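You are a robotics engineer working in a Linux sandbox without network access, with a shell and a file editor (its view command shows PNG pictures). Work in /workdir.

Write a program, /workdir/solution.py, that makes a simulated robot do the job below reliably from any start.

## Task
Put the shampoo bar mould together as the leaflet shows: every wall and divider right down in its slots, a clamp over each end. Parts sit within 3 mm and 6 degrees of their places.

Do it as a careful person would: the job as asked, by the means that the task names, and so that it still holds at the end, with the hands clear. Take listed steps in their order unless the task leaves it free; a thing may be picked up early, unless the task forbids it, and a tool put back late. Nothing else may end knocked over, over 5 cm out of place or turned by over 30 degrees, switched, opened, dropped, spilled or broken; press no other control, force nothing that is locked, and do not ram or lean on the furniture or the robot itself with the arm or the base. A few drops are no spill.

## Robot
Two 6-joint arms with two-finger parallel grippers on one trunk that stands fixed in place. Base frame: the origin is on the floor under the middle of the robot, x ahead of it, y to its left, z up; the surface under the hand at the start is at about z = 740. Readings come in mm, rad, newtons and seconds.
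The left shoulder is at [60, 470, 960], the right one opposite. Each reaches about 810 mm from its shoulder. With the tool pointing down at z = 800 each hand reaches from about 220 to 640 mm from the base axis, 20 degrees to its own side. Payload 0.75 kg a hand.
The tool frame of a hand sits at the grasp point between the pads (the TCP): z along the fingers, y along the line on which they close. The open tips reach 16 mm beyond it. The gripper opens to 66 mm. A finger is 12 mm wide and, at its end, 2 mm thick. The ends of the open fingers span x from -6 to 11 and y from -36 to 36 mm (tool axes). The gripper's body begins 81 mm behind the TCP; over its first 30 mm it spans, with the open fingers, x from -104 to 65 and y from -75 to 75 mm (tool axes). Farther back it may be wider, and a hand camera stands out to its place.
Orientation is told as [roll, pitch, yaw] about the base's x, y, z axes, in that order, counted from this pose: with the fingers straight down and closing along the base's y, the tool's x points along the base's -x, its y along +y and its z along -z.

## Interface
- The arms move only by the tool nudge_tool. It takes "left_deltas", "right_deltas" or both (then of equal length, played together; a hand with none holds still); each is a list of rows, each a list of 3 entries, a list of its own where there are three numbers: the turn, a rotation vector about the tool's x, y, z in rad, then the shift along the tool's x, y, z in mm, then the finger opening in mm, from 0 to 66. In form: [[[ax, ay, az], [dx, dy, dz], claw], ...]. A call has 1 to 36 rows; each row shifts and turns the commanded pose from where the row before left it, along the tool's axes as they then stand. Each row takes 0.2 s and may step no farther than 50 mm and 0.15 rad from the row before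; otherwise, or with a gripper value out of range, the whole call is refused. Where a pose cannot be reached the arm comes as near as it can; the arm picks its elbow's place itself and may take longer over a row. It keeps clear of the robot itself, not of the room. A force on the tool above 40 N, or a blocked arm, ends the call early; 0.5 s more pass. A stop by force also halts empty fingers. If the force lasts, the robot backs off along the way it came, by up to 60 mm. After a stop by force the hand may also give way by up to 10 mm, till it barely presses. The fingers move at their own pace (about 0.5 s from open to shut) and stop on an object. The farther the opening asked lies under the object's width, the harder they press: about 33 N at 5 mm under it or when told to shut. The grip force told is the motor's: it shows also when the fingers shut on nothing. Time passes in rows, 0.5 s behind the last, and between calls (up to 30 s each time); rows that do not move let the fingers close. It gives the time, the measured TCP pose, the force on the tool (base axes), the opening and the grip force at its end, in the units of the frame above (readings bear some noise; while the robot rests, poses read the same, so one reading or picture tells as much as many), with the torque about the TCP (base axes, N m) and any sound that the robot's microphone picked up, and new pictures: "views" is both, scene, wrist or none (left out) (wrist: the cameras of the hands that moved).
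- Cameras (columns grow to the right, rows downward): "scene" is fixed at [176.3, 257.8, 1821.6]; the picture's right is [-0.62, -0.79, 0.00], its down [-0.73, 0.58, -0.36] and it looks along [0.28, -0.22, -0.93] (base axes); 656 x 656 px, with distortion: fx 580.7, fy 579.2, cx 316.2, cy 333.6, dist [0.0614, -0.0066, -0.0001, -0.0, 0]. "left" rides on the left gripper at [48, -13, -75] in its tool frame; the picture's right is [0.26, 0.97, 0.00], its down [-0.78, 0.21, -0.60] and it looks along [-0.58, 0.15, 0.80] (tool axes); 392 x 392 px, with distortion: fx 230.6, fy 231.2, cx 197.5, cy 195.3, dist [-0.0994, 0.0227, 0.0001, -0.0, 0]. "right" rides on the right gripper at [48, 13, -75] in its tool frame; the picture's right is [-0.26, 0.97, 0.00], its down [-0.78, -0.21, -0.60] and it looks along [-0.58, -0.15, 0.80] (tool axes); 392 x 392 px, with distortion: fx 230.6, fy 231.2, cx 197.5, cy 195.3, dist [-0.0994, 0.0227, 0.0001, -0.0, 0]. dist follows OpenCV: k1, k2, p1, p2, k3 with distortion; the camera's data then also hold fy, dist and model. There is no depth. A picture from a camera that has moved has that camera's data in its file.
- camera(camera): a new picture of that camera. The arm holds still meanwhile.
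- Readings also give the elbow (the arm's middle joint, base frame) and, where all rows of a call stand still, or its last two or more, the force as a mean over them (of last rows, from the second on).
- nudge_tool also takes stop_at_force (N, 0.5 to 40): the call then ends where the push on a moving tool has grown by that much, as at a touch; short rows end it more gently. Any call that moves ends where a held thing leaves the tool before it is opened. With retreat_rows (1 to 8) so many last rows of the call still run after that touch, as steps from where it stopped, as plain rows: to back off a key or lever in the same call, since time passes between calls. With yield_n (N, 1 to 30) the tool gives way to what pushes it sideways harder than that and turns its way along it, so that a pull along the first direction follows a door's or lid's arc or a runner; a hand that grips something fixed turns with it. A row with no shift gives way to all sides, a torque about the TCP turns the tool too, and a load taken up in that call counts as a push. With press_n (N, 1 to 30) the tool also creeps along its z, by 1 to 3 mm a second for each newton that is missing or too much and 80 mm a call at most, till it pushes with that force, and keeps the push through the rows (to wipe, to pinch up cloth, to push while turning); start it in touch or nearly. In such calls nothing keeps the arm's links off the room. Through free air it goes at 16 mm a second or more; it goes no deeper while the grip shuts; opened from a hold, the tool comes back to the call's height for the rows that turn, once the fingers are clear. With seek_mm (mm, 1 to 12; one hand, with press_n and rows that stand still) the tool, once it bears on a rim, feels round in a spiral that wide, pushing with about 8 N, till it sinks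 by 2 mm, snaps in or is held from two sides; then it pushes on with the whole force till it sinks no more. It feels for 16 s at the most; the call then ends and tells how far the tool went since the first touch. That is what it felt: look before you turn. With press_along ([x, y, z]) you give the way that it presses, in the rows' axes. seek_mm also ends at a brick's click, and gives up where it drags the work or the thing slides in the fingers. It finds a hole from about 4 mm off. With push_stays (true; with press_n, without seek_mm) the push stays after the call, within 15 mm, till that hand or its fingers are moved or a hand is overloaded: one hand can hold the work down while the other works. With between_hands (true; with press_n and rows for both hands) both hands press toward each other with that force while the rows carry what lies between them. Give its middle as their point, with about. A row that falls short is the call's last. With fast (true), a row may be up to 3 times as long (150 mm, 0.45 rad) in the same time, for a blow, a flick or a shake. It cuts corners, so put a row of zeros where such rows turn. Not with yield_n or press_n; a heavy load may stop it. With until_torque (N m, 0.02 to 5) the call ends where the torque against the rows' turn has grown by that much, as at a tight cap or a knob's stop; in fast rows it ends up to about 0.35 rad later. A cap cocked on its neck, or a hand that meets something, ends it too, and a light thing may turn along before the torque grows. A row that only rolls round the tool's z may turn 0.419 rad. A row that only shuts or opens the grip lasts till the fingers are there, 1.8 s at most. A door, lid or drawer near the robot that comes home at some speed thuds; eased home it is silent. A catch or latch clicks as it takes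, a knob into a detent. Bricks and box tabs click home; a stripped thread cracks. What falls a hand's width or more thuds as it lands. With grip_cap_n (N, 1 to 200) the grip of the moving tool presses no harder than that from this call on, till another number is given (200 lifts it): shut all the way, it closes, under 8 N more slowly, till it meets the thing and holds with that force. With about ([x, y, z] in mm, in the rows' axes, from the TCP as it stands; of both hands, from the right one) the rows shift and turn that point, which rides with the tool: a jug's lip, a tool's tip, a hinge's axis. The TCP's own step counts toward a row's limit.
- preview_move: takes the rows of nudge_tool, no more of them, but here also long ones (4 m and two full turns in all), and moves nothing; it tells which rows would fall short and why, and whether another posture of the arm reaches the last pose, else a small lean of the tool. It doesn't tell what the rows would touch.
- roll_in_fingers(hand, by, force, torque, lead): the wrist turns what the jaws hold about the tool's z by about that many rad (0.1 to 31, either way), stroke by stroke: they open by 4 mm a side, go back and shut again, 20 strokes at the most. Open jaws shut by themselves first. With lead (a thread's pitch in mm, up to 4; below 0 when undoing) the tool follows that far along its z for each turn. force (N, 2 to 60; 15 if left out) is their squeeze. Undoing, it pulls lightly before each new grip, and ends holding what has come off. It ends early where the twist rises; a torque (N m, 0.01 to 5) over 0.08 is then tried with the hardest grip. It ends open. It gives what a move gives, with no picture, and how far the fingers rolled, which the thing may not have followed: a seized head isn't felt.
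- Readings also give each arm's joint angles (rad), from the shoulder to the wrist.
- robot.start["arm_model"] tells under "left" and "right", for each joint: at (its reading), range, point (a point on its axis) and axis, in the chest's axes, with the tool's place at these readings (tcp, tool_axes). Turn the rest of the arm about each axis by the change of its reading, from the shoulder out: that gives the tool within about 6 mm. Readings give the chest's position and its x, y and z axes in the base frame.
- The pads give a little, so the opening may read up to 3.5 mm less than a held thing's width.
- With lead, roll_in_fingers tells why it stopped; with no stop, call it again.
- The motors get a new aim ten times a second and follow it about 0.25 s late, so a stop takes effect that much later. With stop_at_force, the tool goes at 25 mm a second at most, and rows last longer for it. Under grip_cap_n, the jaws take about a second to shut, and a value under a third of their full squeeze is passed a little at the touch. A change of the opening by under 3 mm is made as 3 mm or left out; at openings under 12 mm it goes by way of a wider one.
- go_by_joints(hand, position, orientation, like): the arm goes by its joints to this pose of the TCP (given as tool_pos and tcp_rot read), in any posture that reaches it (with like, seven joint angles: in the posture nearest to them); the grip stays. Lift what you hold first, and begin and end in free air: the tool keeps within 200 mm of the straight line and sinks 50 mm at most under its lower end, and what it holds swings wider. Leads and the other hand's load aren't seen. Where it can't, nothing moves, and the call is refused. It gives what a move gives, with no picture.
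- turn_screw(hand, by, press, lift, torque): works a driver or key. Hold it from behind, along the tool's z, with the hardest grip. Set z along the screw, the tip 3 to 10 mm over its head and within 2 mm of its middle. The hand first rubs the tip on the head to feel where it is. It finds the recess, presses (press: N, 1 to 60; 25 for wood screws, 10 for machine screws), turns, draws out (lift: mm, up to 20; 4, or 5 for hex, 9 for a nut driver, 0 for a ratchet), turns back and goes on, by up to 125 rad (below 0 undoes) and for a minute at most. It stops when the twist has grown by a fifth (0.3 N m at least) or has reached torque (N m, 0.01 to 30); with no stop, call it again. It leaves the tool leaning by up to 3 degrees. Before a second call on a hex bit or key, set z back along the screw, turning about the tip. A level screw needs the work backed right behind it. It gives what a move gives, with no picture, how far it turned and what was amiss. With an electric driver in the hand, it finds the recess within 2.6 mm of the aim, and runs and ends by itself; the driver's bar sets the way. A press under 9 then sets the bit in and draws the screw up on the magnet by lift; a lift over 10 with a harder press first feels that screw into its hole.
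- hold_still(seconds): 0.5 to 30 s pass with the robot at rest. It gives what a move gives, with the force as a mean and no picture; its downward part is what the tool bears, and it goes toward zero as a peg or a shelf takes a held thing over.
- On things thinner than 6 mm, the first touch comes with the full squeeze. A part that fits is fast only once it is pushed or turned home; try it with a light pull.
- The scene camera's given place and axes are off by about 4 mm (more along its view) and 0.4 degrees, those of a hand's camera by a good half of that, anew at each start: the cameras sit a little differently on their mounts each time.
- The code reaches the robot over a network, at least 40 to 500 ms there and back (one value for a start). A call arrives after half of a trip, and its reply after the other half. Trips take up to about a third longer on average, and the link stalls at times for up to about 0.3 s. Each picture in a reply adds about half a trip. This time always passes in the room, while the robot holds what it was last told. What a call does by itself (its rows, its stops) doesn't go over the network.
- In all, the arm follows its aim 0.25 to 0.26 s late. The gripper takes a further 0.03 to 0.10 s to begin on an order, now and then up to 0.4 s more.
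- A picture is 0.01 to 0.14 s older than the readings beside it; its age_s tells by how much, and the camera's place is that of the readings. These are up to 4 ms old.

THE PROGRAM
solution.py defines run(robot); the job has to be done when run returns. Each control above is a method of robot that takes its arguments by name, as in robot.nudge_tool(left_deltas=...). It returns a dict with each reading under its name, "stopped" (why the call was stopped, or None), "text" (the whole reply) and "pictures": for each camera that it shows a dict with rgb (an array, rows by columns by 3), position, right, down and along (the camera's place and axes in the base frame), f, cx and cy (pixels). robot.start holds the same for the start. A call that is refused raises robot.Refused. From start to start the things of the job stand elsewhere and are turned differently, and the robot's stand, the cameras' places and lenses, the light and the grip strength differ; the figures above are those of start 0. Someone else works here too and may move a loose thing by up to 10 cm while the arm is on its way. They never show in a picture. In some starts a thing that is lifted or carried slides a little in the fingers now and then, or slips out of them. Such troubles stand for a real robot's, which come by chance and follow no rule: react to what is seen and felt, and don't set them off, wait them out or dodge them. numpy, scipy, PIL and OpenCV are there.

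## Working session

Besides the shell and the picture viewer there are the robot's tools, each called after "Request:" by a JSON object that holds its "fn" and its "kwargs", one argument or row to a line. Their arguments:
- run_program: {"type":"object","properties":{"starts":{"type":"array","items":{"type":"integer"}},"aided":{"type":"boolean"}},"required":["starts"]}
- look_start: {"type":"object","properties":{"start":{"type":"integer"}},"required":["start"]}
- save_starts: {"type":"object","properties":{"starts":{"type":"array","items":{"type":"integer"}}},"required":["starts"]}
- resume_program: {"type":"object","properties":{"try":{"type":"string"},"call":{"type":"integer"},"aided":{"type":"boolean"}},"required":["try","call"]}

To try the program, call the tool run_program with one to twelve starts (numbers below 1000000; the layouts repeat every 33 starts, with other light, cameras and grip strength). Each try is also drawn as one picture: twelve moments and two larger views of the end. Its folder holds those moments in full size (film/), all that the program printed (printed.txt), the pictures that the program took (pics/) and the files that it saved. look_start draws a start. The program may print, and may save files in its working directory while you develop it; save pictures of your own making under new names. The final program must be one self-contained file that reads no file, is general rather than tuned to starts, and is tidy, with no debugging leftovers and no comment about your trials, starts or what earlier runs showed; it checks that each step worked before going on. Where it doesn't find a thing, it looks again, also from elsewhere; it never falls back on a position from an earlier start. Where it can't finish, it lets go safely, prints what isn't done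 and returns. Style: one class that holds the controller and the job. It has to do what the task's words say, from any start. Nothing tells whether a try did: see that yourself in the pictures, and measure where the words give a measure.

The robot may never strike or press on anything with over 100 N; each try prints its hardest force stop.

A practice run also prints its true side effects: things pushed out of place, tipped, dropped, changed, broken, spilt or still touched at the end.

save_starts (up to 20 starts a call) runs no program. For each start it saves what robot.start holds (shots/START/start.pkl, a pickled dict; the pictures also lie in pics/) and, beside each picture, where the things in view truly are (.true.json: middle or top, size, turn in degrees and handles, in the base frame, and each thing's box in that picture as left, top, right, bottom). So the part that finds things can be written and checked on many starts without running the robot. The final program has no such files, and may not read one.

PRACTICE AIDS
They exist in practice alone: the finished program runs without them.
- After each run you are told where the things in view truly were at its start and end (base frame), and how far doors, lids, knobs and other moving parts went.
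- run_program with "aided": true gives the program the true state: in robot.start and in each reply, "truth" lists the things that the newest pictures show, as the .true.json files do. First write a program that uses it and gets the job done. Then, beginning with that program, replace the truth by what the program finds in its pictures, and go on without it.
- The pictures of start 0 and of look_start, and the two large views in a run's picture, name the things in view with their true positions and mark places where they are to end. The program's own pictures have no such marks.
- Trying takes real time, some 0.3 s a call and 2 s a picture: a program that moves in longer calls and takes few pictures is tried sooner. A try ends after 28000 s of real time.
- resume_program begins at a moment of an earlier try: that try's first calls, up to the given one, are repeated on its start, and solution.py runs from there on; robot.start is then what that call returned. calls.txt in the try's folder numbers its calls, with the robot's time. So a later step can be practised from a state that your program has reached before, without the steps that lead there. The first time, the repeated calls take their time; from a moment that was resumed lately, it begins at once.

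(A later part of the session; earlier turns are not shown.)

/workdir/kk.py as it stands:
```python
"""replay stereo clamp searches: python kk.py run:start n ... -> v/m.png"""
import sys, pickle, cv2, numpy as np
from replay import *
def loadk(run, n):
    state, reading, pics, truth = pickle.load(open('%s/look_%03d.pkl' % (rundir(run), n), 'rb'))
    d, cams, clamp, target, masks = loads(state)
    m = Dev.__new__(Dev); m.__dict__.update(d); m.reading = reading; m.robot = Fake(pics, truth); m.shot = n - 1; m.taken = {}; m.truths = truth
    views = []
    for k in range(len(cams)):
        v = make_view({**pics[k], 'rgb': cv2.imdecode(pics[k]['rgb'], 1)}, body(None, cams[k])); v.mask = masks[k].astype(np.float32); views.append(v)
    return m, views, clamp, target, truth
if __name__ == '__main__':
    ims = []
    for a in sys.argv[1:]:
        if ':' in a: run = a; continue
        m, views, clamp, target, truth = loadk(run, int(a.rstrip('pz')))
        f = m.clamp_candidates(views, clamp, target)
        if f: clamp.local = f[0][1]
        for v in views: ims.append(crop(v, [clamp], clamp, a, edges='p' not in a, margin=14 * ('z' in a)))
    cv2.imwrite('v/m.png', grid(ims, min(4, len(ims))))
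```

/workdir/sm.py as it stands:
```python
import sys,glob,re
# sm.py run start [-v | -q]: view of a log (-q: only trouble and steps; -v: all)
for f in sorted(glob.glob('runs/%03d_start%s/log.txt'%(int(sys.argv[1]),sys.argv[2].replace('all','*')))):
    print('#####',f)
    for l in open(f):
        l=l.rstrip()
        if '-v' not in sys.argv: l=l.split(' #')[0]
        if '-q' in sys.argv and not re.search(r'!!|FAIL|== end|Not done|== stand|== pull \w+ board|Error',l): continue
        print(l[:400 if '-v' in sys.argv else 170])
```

```bash
cd /workdir && for s in 157 162 163 164 183; do echo "## $s"; python sm.py 35 $s | cut -c1-125 | grep -B5 "not in the fingers" | grep -E "K[0-9]|L[0-9]+ clamp|SETBACK|== pick"; done; grep -h "K[0-9]* at" runs/035_start1{57,62,63}/log.txt | head -30 | cut -c1-120
```

```text
## 157
== pick right clamp [436 -346 772] t 585.7
    L77 clamp 0.86 abs [-0.5 10.3 -3.5] dyaw 1 tilt 6
  !! SETBACK the clamp is not in the fingers t 607.6 L 77 l w 65.9 z 944 r w 25.0 z 794
    K81 at [500 -364] [0.88 0.47] abs [11.3 7.1 -0.6] dyaw 1 tilt 0 up [-0.01 -0.05 1.00] 2s
== pick right clamp [449 -344 773] t 640.5
    L83 clamp 0.86 abs [9.2 10.3 -2.1] dyaw 1 tilt 0
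  !! SETBACK the clamp is not in the fingers t 662.8 L 83 l w 65.9 z 941 r w 25.6 z 796
## 162
    L78 clamp 0.80 abs [0.1 6.2 6.3] dyaw -0 tilt 9
    L79 clamp 0.81 abs [-1.0 6.5 6.3] dyaw -0 tilt 9
  !! SETBACK the clamp is not in the fingers t 814.0 L 79 l w 66.1 z 967 r w 0.0 z 801
    K89 at [442 -395] [0.86 0.66] abs [-1.0 9.9 5.3] dyaw -1 tilt 90 up [0.16 0.99 -0.02] 6s
    L90 clamp 0.85 abs [-1.5 10.1 3.4] dyaw -0 tilt 90
    L91 clamp 0.86 abs [-1.2 10.0 3.2] dyaw -0 tilt 90
  !! SETBACK the clamp is not in the fingers t 958.6 L 91 l w 66.1 z 975 r w 0.0 z 782
    K95 at [374 -381] [0.86 0.60] abs [-1.6 9.8 3.2] dyaw 0 tilt 90 up [0.07 0.99 -0.10] 7s
    L96 clamp 0.88 abs [-2.3 9.8 2.9] dyaw 1 tilt 90
    L97 clamp 0.85 abs [-2.1 9.7 2.9] dyaw 1 tilt 90
  !! SETBACK the clamp is not in the fingers t 1026.4 L 97 l w 66.1 z 976 r w 0.0 z 781
    K101 at [366 -370] [0.83 0.68] abs [-2.0 10.5 2.7] dyaw 0 tilt 90 up [0.07 0.99 -0.13] 7s
    L102 clamp 0.86 abs [-2.7 10.4 3.3] dyaw -0 tilt 90
    L103 clamp 0.83 abs [-2.6 10.6 3.2] dyaw 0 tilt 90
  !! SETBACK the clamp is not in the fingers t 1093.2 L 103 l w 66.1 z 976 r w 0.0 z 780
    K107 at [358 -365] [0.81 0.67] abs [-2.6 10.4 2.8] dyaw 0 tilt 90 up [0.09 0.98 -0.18] 7s
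    L108 clamp 0.88 abs [-3.5 10.9 2.6] dyaw 0 tilt 90
    L109 clamp 0.85 abs [-3.4 11.0 2.6] dyaw 0 tilt 90
  !! SETBACK the clamp is not in the fingers t 1160.0 L 109 l w 66.1 z 976 r w 0.0 z 779
## 163
    L83 clamp 0.84 abs [4.1 -12.8 2.8] dyaw -0 tilt 9
    L84 clamp 0.74 abs [2.9 -12.9 2.8] dyaw 1 tilt 9
  !! SETBACK the clamp is not in the fingers t 687.7 L 84 l w 66.0 z 963 r w 0.0 z 802
    L104 clamp 0.89 abs [2.4 -6.7 5.5] dyaw -0 tilt 162
    L105 clamp 0.85 abs [3.2 -6.6 5.4] dyaw -0 tilt 162
    L106 clamp 0.86 abs [1.0 -5.3 0.5] dyaw -1 tilt 90
    L107 clamp 0.88 abs [1.1 -5.3 0.5] dyaw -1 tilt 90
  !! SETBACK the clamp is not in the fingers t 990.5 L 107 l w 66.0 z 971 r w 0.0 z 760
## 164
    K122 at [344 364] [0.79 0.74] abs [0.5 -1.2 9.9] dyaw 0 tilt 90 up [0.06 1.00 0.00] 4s
    L123 clamp 0.84 abs [2.8 -2.8 3.5] dyaw 2 tilt 90
    L124 clamp 0.86 abs [2.8 -2.9 3.6] dyaw 2 tilt 90
  !! SETBACK the clamp is not in the fingers t 1063.8 L 124 l w 0.0 z 775 r w 66.0 z 968
## 183
    K85 at [411 -415] [0.84 0.70] abs [2.9 -3.2 2.3] dyaw 1 tilt 82 up [0.00 0.97 0.23] 5s
    L86 clamp 0.80 abs [0.5 -2.8 3.2] dyaw 0 tilt 82
    L87 clamp 0.82 abs [1.3 -2.9 3.1] dyaw -0 tilt 82
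  !! SETBACK the clamp is not in the fingers t 698.6 L 87 l w 66.0 z 964 r w 0.0 z 770
    K6 at [423 312] [0.80] abs [-1.5 1.0 2.4] dyaw 1 tilt 4 up [0.06 -0.11 0.99] 2s
    K9 at [423 -326] [0.85 0.52] abs [0.0 1.7 -1.1] dyaw 0 tilt 6 up [-0.03 -0.13 0.99] 3s
    K81 at [500 -364] [0.88 0.47] abs [11.3 7.1 -0.6] dyaw 1 tilt 0 up [-0.01 -0.05 1.00] 2s
    K87 at [498 -362] [0.85 0.42] abs [13.3 5.8 -1.6] dyaw 1 tilt 0 up [-0.01 -0.06 1.00] 2s
    K93 at [417 -354] [0.73 0.60] abs [0.1 8.9 13.1] dyaw 1 tilt 9 up [-0.11 0.01 -0.99] 37s
    K99 at [417 -353] [0.65 0.63] abs [-0.1 9.7 8.8] dyaw 1 tilt 9 up [-0.14 0.01 -0.99] 39s
    K102 at [486 -359] [0.82 0.65] abs [13.5 7.0 1.3] dyaw 1 tilt 9 up [0.14 -0.02 0.99] 2s
    K116 at [394 388] [0.80 0.64] abs [-10.3 -0.2 2.7] dyaw 1 tilt 90 up [0.05 1.00 -0.07] 3s
    K6 at [408 363] [0.79 0.59] abs [-6.4 3.0 4.6] dyaw 1 tilt 4 up [-0.02 -0.00 1.00] 2s
    K9 at [431 -363] [0.75 0.64] abs [-2.0 3.8 10.1] dyaw 0 tilt 9 up [0.09 0.01 -1.00] 46s
    K83 at [430 -365] [0.87 0.53] abs [-1.3 7.1 0.7] dyaw 1 tilt 10 up [-0.15 -0.10 0.98] 3s
    K89 at [442 -395] [0.86 0.66] abs [-1.0 9.9 5.3] dyaw -1 tilt 90 up [0.16 0.99 -0.02] 6s
    K95 at [374 -381] [0.86 0.60] abs [-1.6 9.8 3.2] dyaw 0 tilt 90 up [0.07 0.99 -0.10] 7s
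    K101 at [366 -370] [0.83 0.68] abs [-2.0 10.5 2.7] dyaw 0 tilt 90 up [0.07 0.99 -0.13] 7s
    K107 at [358 -365] [0.81 0.67] abs [-2.6 10.4 2.8] dyaw 0 tilt 90 up [0.09 0.98 -0.18] 7s
    K113 at [355 -363] [0.88 0.65] abs [-3.5 9.5 2.0] dyaw 0 tilt 104 up [0.05 0.95 -0.31] 6s
    K132 at [390 319] [0.87 0.58] abs [-6.4 3.6 3.6] dyaw 0 tilt 90 up [0.08 0.99 -0.10] 5s
    K6 at [405 330] [0.81] abs [2.6 -7.6 -0.1] dyaw -2 tilt 0 up [-0.02 -0.13 0.99] 2s
    K9 at [436 -338] [0.77 0.66] abs [-0.8 -7.3 12.2] dyaw -2 tilt 9 up [-0.15 -0.00 -0.99] 51s
    K88 at [433 -341] [0.83 0.54] abs [0.6 -7.8 0.2] dyaw -1 tilt 10 up [-0.16 -0.08 0.98] 3s
    K94 at [388 -347] [0.59 0.57] abs [-6.1 -3.9 15.8] dyaw -1 tilt 162 up [-0.22 0.11 -0.97] 41s
    K97 at [448 -305] [0.65 0.58] abs [0.8 -4.4 13.0] dyaw -0 tilt 162 up [-0.28 -0.02 -0.96] 45s
    K100 at [533 -345] [0.53 0.46] abs [293.3 28.3 -14.5] dyaw -70 tilt 162 up [0.20 0.98 0.03] 36s
    K103 at [333 -345] [0.74 0.62] abs [-4.0 -5.4 12.4] dyaw 0 tilt 162 up [-0.25 -0.07 -0.96] 40s
    K111 at [296 -335] [0.74 0.72] abs [-1.1 -9.6 5.4] dyaw 0 tilt 90 up [0.07 0.99 -0.11] 34s
    K129 at [404 338] [0.80] abs [3.6 -8.3 2.5] dyaw -2 tilt 0 up [-0.00 -0.09 1.00] 2s
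```

```bash
cd /workdir && python kk.py 35:162 9zp 35:163 9zp >/dev/null; cp v/m.png v/m1.png; python replay.py 35:162 91 97 103 35:183 87 35:164 124 35:163 107 | cut -c1-60; python - <<'E'
import cv2,numpy as np
a=cv2.imread('/workdir/v/m1.png'); b=cv2.imread('/workdir/v/m.png')
cv2.imwrite('/workdir/v/m.png',np.vstack([a[:,:1200],b]))
E
awk '$2>935 && $2<960' runs/035_start162/calls.txt | tr '\n' ';' | sed 's/ s nudge_tool//g'; ls runs/035_start162 | grep -v look_
```

```text
    L91 clamp 0.86 abs [-1.2 10.0 3.2] dyaw -0 tilt 90 # boa
    L97 clamp 0.85 abs [-2.1 9.7 2.9] dyaw 1 tilt 90 # board
    L103 clamp 0.83 abs [-2.6 10.6 3.2] dyaw 0 tilt 90 # boa
    L87 clamp 0.82 abs [1.3 -2.9 3.1] dyaw -0 tilt 82 # boar
    L124 clamp 0.86 abs [2.8 -2.9 3.6] dyaw 2 tilt 90 # boar
    L107 clamp 0.88 abs [1.1 -5.3 0.5] dyaw -1 tilt 90 # *cl
429 936.9;430 938.9;431 939.3 s camera;432 941.6;433 943.7;434 945.7;435 947.9;436 949.5;437 951.0;438 952.3;439 953.8;440 955.2;441 956.8;442 958.6;443 959.9;calls.txt
film
film.png
log.txt
pics
printed.txt
solution.py
```

View /workdir/v/m.png

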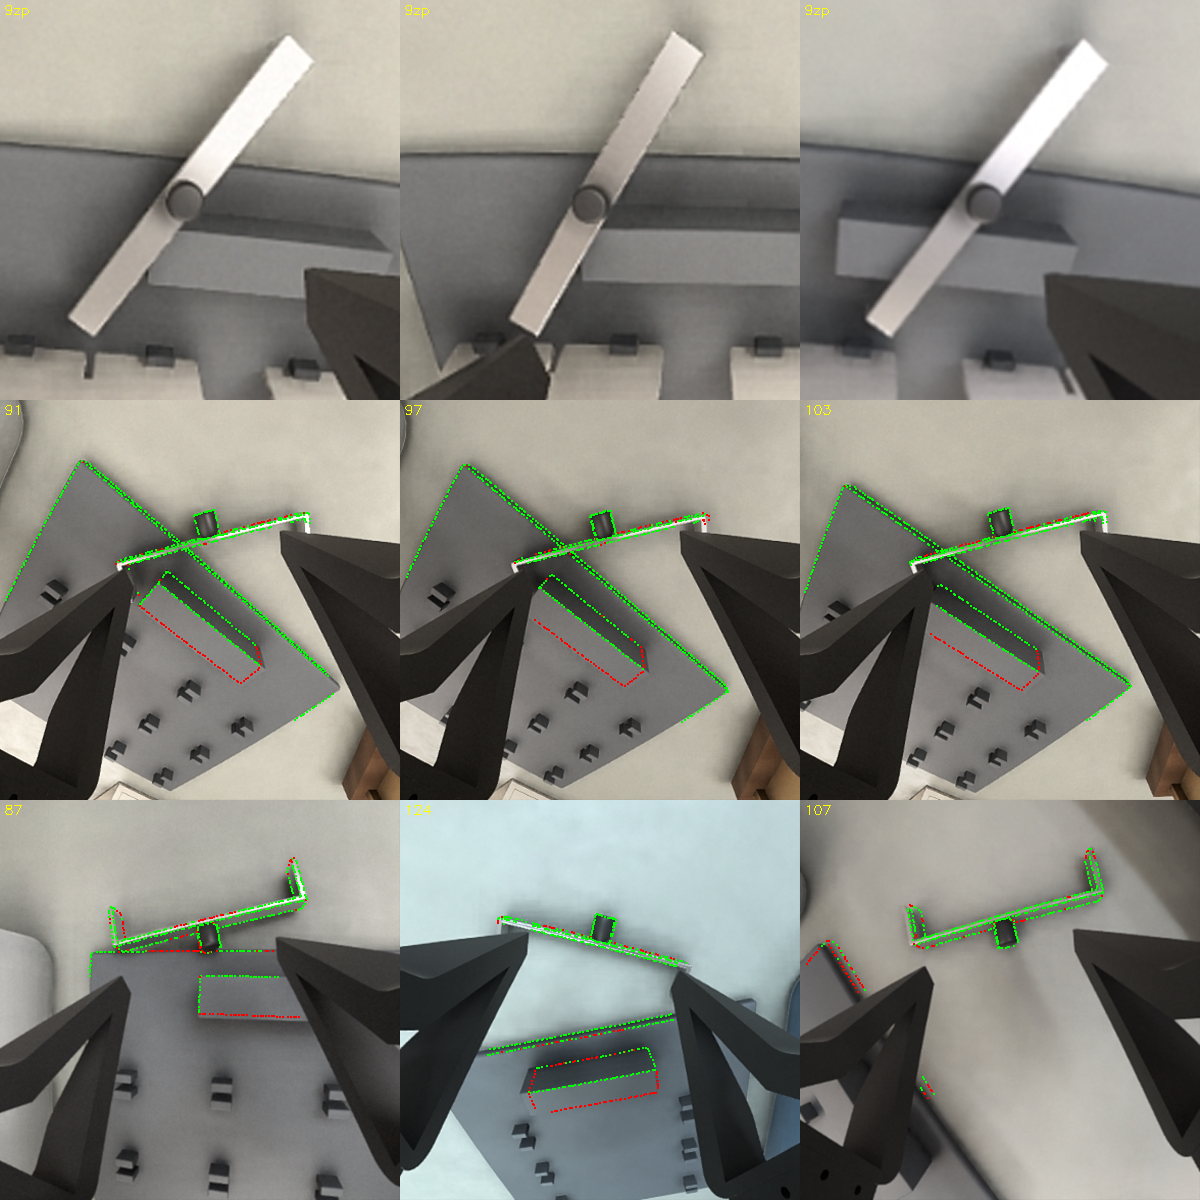

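```bash
cd /workdir && ls && wc -l src/* && cat build.py && cat t19.py && cat src/f_find*
```

```text
an1.py
an2.py
an3.py
an4.py
build.py
core.py
core_old.py
dd.py
dev.py
kin.py
kk.py
kres0.pkl
kres1.pkl
kres_1.1_.04_3.pkl
kres_1.5_.025.pkl
kres_1.5_.04_2.pkl
kres_1.5_.06.pkl
ktrue.pkl
kv.py
lib0.py
modes
mont.py
o0.txt
o1.txt
p1.py
p10.py
p11.py
p12.py
p13.py
p14.py
p15.py
p16.py
p17.py
p18.py
p19.py
p2.py
p3.py
p4.py
p5.py
p6.py
p7.py
p8.py
p9.py
pics
replay.py
runs
shots
sm.py
sol_024.py
solution.py
src
src_024
src_033
start0
sub.py
t1.py
t10.py
t11.py
t12.py
t13.py
t14.py
t15.py
t16.py
t17.py
t18.py
t19.py
t2.py
t20.py
t21.py
t22.py
t23.py
t24.py
t25.py
t26.py
t27.py
t28.py
t29.py
t3.py
t30.py
t31.py
t32.py
t33.py
t34.py
t35.py
t4.py
t5.py
t6.py
t7.py
t8.py
t9.py
tab.py
tfind.py
v
vis.py
zz.py
   72 src/a_geom.py
   98 src/b_arm.py
  199 src/c_parts.py
  305 src/d_vis.py
  212 src/e_motion.py
  246 src/f_find.py
  520 src/g_job.py
  151 src/z_dev.py
 1803 total
import sys,glob,os
files=sorted(glob.glob('/workdir/src/[a-y]_*.py'))
s=''.join(open(f).read() for f in files)
dev=open('/workdir/src/z_dev.py').read()
open('/workdir/core.py','w').write(s+dev)
extra=''.join(open('/workdir/modes/%s.py'%a).read() for a in sys.argv[1:] if a!='final')
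open('/workdir/solution.py','w').write(s if 'final' in sys.argv else s+dev+extra)
from kk import *
import re
for a in sys.argv[1:]:
    run,ns=a.rsplit(':',1)
    ns=[int(n) for n in ns.split(',')] if ns else [int(n) for n in re.findall(r'    K(\d+)',open(rundir(run)+'/log.txt').read())]
    print(run)
    for n in ns:
        m, views, clamp, target, truth = loadk(run,n)
        m.clamp_candidates(views,clamp,target)
    # ------------------------------------------------------------ looking

    def picture(self, name):
        """A new view from a camera, with the robot masked out."""
        self.reading = {**self.reading, **self.robot.camera(camera=name)}
        picture = self.reading['pictures'][name]
        if name in HANDS:
            arm, opening = self.arms[name], self.reading[name + '_width']
            arm.tool.local, arm.tool.shape = self.pose(name), gripper(opening)
            return make_view(picture, arm.camera, name, opening)
        view = make_view(picture, body(None, camera_pose(picture)))
        for *middle, radius in np.vstack([arm_balls(hand, self.pose(hand)) for hand in HANDS]):
            cv2.circle(view.mask, pixels(view, middle).round().astype(int).tolist(), int(radius / pixel_size(view, middle)), 1, -1)
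        return view

    def things(self):
        return [self.base, *self.boards.values(), *self.parts]

    def bodies(self):
        """The things whose places are known."""
        return [b for b in self.things() if root(b).found]

    def tools(self):
        return [arm.tool for arm in self.arms.values()]

    def group(self, thing):
        return [thing] + [p for p in self.parts if p.parent is thing]

    def clarity(self, thing, caution=5):
        """The share of a thing's edges that the last fit has found; it is less if only few were in view."""
        group = self.group(thing)
        return sum(b.hits for b in group) / (sum(b.seen for b in group) + caution)

    def freedom(self, b):
        """The twists by which a body may be off its supposed pose."""
        if b.parent is None and b.shape is CLAMP.shape:
            # A clamp on its side cannot roll, though its shadow may suggest it.
            return np.diag([1, 1, 1, 0.15 if lies(b) else 1, 1, 1]) @ level_freedom(b, b.doubt, 0.012 * b.doubt, 0.5)
        if b.parent is None:
            return level_freedom(b, b.doubt, 0.012 * b.doubt)
        if b.parent is self.base:
            sunk = b.doubt * (b.home is None)
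            return footed_freedom(b.kind, (0.6, 0.3 + 0.2 * sunk, sunk, 0.015, 0.008 * sunk, 0.003))
        if b.parent.shape is PARTS_BOARD:
            return footed_freedom(b.kind, (1.5, 0.7, 0, 0.3 / b.kind.thick, 0, 0.006))
        return np.diag([2 * b.doubt, 1.0, 2 * b.doubt, 0.008, 0.025 * b.doubt, 0.008])

    def tool_doubt(self, hand):
        """How far a tool may be off its supposed pose, by how near to it earlier pictures were taken."""
        arm = self.arms[hand]
        ways = [pose_distance(T, arm.tool.local) for T, _, _ in arm.sightings] or [1e3]
        return min(7, 0.8 + 0.02 * min(ways) + min(2.5, 0.03 * ways[-1]))

    def look(self, hands, *things):
        """Fits these hands and all that is near the things to new pictures; tells how clearly the things were seen, if at all."""
        views, middle = [self.picture(hand) for hand in hands], world(things[0])[:3, 3]
        near = [b for b in self.bodies() if any(np.linalg.norm(world(c)[:3, 3] - middle) < 260 for c in self.group(b))]
        for part in near:
            if part.home is not None and part is not things[0]:
                part.local = blend(part.home, part.local, 0.5)
        movers = [self.arms[hand].tool for hand in hands] + near
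        doubts = [self.tool_doubt(hand) for hand in hands]
        freedoms = [np.diag(np.repeat([doubt, 0.005 * doubt if self.arms[hand].sightings else 0.06], 3))
                    for hand, doubt in zip(hands, doubts)] + [self.freedom(b) for b in near]
        doubt, before = max(doubts + [1.5 * thing.doubt for thing in things]), [b.local for b in movers]
        clarity, poses = 0.0, before
        for stretch, alone in itertools.product((1, 3), (False, True)):
            free = [(b, S * stretch ** any(rides_on(t, b) for t in (*things, *self.tools()))) for b, S in zip(movers, freedoms)]
            if alone:
                refit(views, near + self.tools(), things[0], stretch * self.freedom(things[0]))
                reaches = (4, 3)
            else:
                for b, T in zip(movers, before):
                    b.local = T
                reaches = (40, 16, 6, 3) if doubt * stretch > 3 else (20, 8, 4, 3) if doubt > 2 else (8, 4, 3)
            fit(views, near + self.tools(), free, reaches)
            if min(map(self.clarity, things)) > clarity + 0.04:
                clarity, poses = min(map(self.clarity, things)), [b.local for b in movers]
            if clarity > 0.75:
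                break
        seen = clarity > (0.68 if things[0].parent is None and things[0].shape is CLAMP.shape else 0.55)
        for b, T in zip(movers, poses):
            b.local = T
        if not seen or apply(world(things[0]), things[0].shape.points)[:, 2].min() < TABLE_Z - 20:
            for b, T in zip(movers, before):
                b.local = T
            return 0.0
        for thing in things:
            thing.doubt = root(thing).doubt = 0.7
        for hand in hands:
            arm, read = self.arms[hand], self.read_pose(hand)
            arm.shift, arm.turn = arm.tool.local[:3, 3] - read[:3, 3], arm.tool.local[:3, :3] @ read[:3, :3].T
            arm.sightings.append((arm.tool.local, arm.shift, arm.turn))
        return clarity

    def confirm(self, hand, thing):
        """Looks at a thing, which has to be sought anew if it is not where it should be."""
        if not self.look([hand], thing):
            if thing.shape is CLAMP.shape:
                mislay(thing)
            root(thing).found = False
            raise RuntimeError(f'the {thing.name} is not where it was')

    def view_pose(self, hand, target, distance):
        """A pose from which a hand looks down on the target, past its fingertips."""
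        T = flat(0, 0, 0, bearing(hand, frame(target))) @ hold((0, 0, 0), 0.05)
        T = shifted(T, target - apply(T @ self.arms[hand].camera.local, distance * np.array([0, -0.35, 0.94])))
        return self.within_reach(hand, shifted(T, (0, 0, max(0, TRAVEL_Z - 20 - T[2, 3]))))

    def watch_pose(self, hand, target, others):
        """A pose from which this hand sees the target past its fingertips, clear of the other hand's poses."""
        camera, options = self.arms[hand].camera.local, []
        theirs = np.vstack([apply(T, HAND_BALLS[:, :3]) for T in others])
        radii = HAND_BALLS[:, 3:] + np.tile(HAND_BALLS[:, 3], len(others))
        for lean, distance in itertools.product((0.3, 0.45, 0.6, 0.75, 0.9), range(190, 380, 10)):
            T = flat(0, 0, 0, bearing(hand, frame(target))) @ hold((0, 0, 0), lean)
            T = shifted(T, target - apply(T @ camera, distance * np.array([0.05 * SIDE[hand], -0.38, 0.92])))
            room = (np.linalg.norm(apply(T, HAND_BALLS[:, :3])[:, None] - theirs, axis=2) - radii).min()
            faults = max(0, 25 - room) + max(0, 862 - T[2, 3]) + 200 * max(0, 0.08 - joint_room(self.joints(hand, T)))
            options.append((distance + 20 * faults + 80 * lean, T))
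        return min(options, key=lambda o: o[0])[1]

    # ------------------------------------------------------------ finding

    def zone(self, thing):
        """The part of the bench (x0, x1, y0, y1) on which a thing's middle is sought."""
        if thing is self.base:
            return 260, 720, -220, 260
        if thing.shape is PARTS_BOARD:
            return 400, 720, *sorted(SIDE[thing.hand] * np.array([60, 580]))
        x, y, _ = world(thing)[:3, 3] if thing.local[2, 3] else apply(world(self.boards[thing.hand]), (0, -140, 0))
        return x - 180, x + 180, y - 180, y + 180

    def candidates(self, view, thing):
        """The poses in which a view may show the base or a board, with their merits, the best first."""
        yaws = WORK_YAW + np.arange(-1.57, 1.57, 0.09) if thing is self.base else np.arange(-2.2, -0.93, 0.07)
        group, places, found = self.group(thing), raster(self.zone(thing), 9, TABLE_Z), []
        places = places[in_sight(unmasked(view), places)]
        if len(places):
            scores, poses = search(view, group, [flat(0, 0, 0, yaw) for yaw in yaws], places, 9)
            for k in distinct(scores, places, 25, 4):
                thing.local = shifted(poses[k], places[k])
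                fit([view], group, [(thing, level_freedom(thing, 8, 0.06, 0.6))], (round(16 / pixel_size(view, places[k])), 4, 3))
                found.append((self.clarity(thing, 20), on_table(thing.local)))
        return sorted(found, key=lambda f: -f[0])

    def knob_places(self, views, target, hidden):
        """Likely places for a clamp's knob near a target, with their odds. A hidden one is on the table or hangs in the mould."""
        x, y, _ = target
        zone = x - 150, x + 150, y - 150, y + 150
        if hidden:
            knobs = apply(world(self.base), np.vstack([raster((-130, 130, -55, 55), 4, z) for z in (62, 70, 78)]))
            knobs = np.vstack([knobs, raster(zone, 4, TABLE_Z + 10)])
            knobs = knobs[np.linalg.norm(knobs - target, axis=1) < 130]
            return knobs, np.ones(len(knobs))
        knobs = np.vstack([raster(zone, 4, TABLE_Z + z) for z in range(7, 115, 8)])
        odds = np.prod([knob_likeness(view, knobs) for view in views], 0)
        for other in self.bodies():
            odds *= other.shape is not CLAMP.shape or np.linalg.norm(knobs - apply(world(other), KNOB), axis=1) > 25
        best = np.argsort(-odds)[:min(3000, (odds > 0.2).sum())]
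        return knobs[best], odds[best]

    def clamp_candidates(self, views, clamp, target):
        """The poses in which two views may show a clamp near the target, with their merits, the best first."""
        near = [b for b in self.bodies() if np.linalg.norm(world(b)[:3, 3] - target) < 300]
        lines, found = [strange_lines(view, near + self.tools()) for view in views], []
        for roll, pitch in CLAMP_RESTS:
            knobs, odds = self.knob_places(views, target, roll > 3)
            if any(merit > 0.78 for merit, _ in found) or not len(knobs):
                continue
            poses = [frame(r=Rotation.from_euler('xyz', (roll, pitch, yaw)).as_matrix()) @ frame(-KNOB)
                     for yaw in np.arange(0, 2 * np.pi if pitch or 1 < roll < 2 else np.pi, 0.08)]
            scores = np.array([sum(clamp_likeness(*pair, T, knobs) for pair in zip(views, lines)) for T in poses])
            for k in distinct(scores.max(0) * odds ** 0.5, knobs, 15, 4):
                clamp.local = shifted(poses[scores[:, k].argmax()], knobs[k])
                for reaches in ((10, 5), (5, 3)):
                    fit(views, near + [clamp], [(clamp, np.diag([4, 4, 4, 0.04, 0.06, 0.06]))], reaches, 12)
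                found.append((self.clarity(clamp, 30), clamp.local))
        return sorted(found, key=lambda f: -f[0])

    def close_look(self, thing, target):
        """Goes to look for a thing at a target, from two sides if it is a clamp, and gives its candidates."""
        hand = min((hand for hand in HANDS if self.arms[hand].held is None), key=lambda hand: np.linalg.norm(shoulder(hand) - target))
        marks = [b for b in (self.base, *self.boards.values()) if b.found]
        self.park(OTHER[hand])
        self.arms[hand].claw = 66.0
        if thing.shape is not CLAMP.shape:
            self.travel(hand, self.view_pose(hand, target, 330))
            return self.candidates(self.picture(hand), thing)
        middle, views = self.view_pose(hand, target, 235), []
        for aside in (-35, 35):
            self.travel(hand, self.within_reach(hand, middle @ frame((0, aside, 0))))
            self.look([hand], min(marks, key=lambda b: np.linalg.norm(world(b)[:3, 3] - target)))
            views.append(self.picture(hand))
            views[-1].camera = body(None, world(views[-1].camera))
        if hand != thing.hand:
            self.park(hand)
        return self.clamp_candidates(views, thing, target)

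    def seek(self, thing, scene):
        """Finds a loose thing: in the scene's picture if that shows it well, else from close by, likely places first."""
        before, places, visited = thing.local, raster(self.zone(thing), 3, TABLE_Z + 40), []
        middle, found = places.mean(0), [] if thing.shape is CLAMP.shape else self.candidates(scene, thing)
        targets = [T[:3, 3] for _, T in found[:3]]
        if thing.shape is CLAMP.shape:
            odds = knob_likeness(scene, places) * np.exp(-0.5 * (np.linalg.norm(places - middle, axis=1) / 110) ** 2)
            targets = list(places[distinct(odds, places, 60, 2)])
        targets += sorted(middle + raster((-100, 101, -100, 101), 100, 0), key=lambda place: np.linalg.norm(place - middle))
        while not found or found[0][0] < 0.73:
            thing.local = before
            targets = [np.maximum(place, (DECK_X + 60, -np.inf, 0)) for place in targets]
            targets = [place for place in targets if all(np.linalg.norm(place - seen) > 45 for seen in visited)]
            require(targets, f'the {thing.name} is not to be found')
            visited.append(targets[0])
            found = self.close_look(thing, targets[0])
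        thing.local, thing.found, thing.doubt = found[0][1], True, 5.0

    def seek_plate(self, part):
        """Finds a wall or a divider that has left the fingers, if it has dropped into its holder or into its slots."""
        hand, last = part.hand, part.local
        self.park(OTHER[hand])
        self.arms[hand].claw = 66.0
        places = (self.boards[hand], part.holder), (self.base, part.seat)
        for carrier, T in sorted(places, key=lambda p: pose_distance(world(p[0]) @ p[1], last)):
            self.travel(hand, self.view_pose(hand, (world(carrier) @ T)[:3, 3], 220))
            part.parent, part.local, part.home, part.doubt = carrier, T, None, 5.0
            if self.look([hand], part) > 0.62 and (part.local - T)[2, 3] > -6:
                part.home = T if carrier is not self.base or self.sits_well(part, T) else None
                return
            part.parent, part.local = None, last
        raise RuntimeError(f'the {part.name} has fallen where it cannot be taken')

    def survey(self):
        """Finds what is needed and has no known place."""
        lost = [b for b in self.things() if b.parent is None and not b.found]
        lost = [b for b in lost if b.shape is not PARTS_BOARD or len(self.group(b)) > 1 or b.drawn.any()]
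        if lost:
            for hand in HANDS:
                self.park(hand)
            scene = self.picture('scene')
            for thing in lost:
                if hasattr(thing, 'holder'):
                    self.seek_plate(thing)
                else:
                    self.seek(thing, scene)
```

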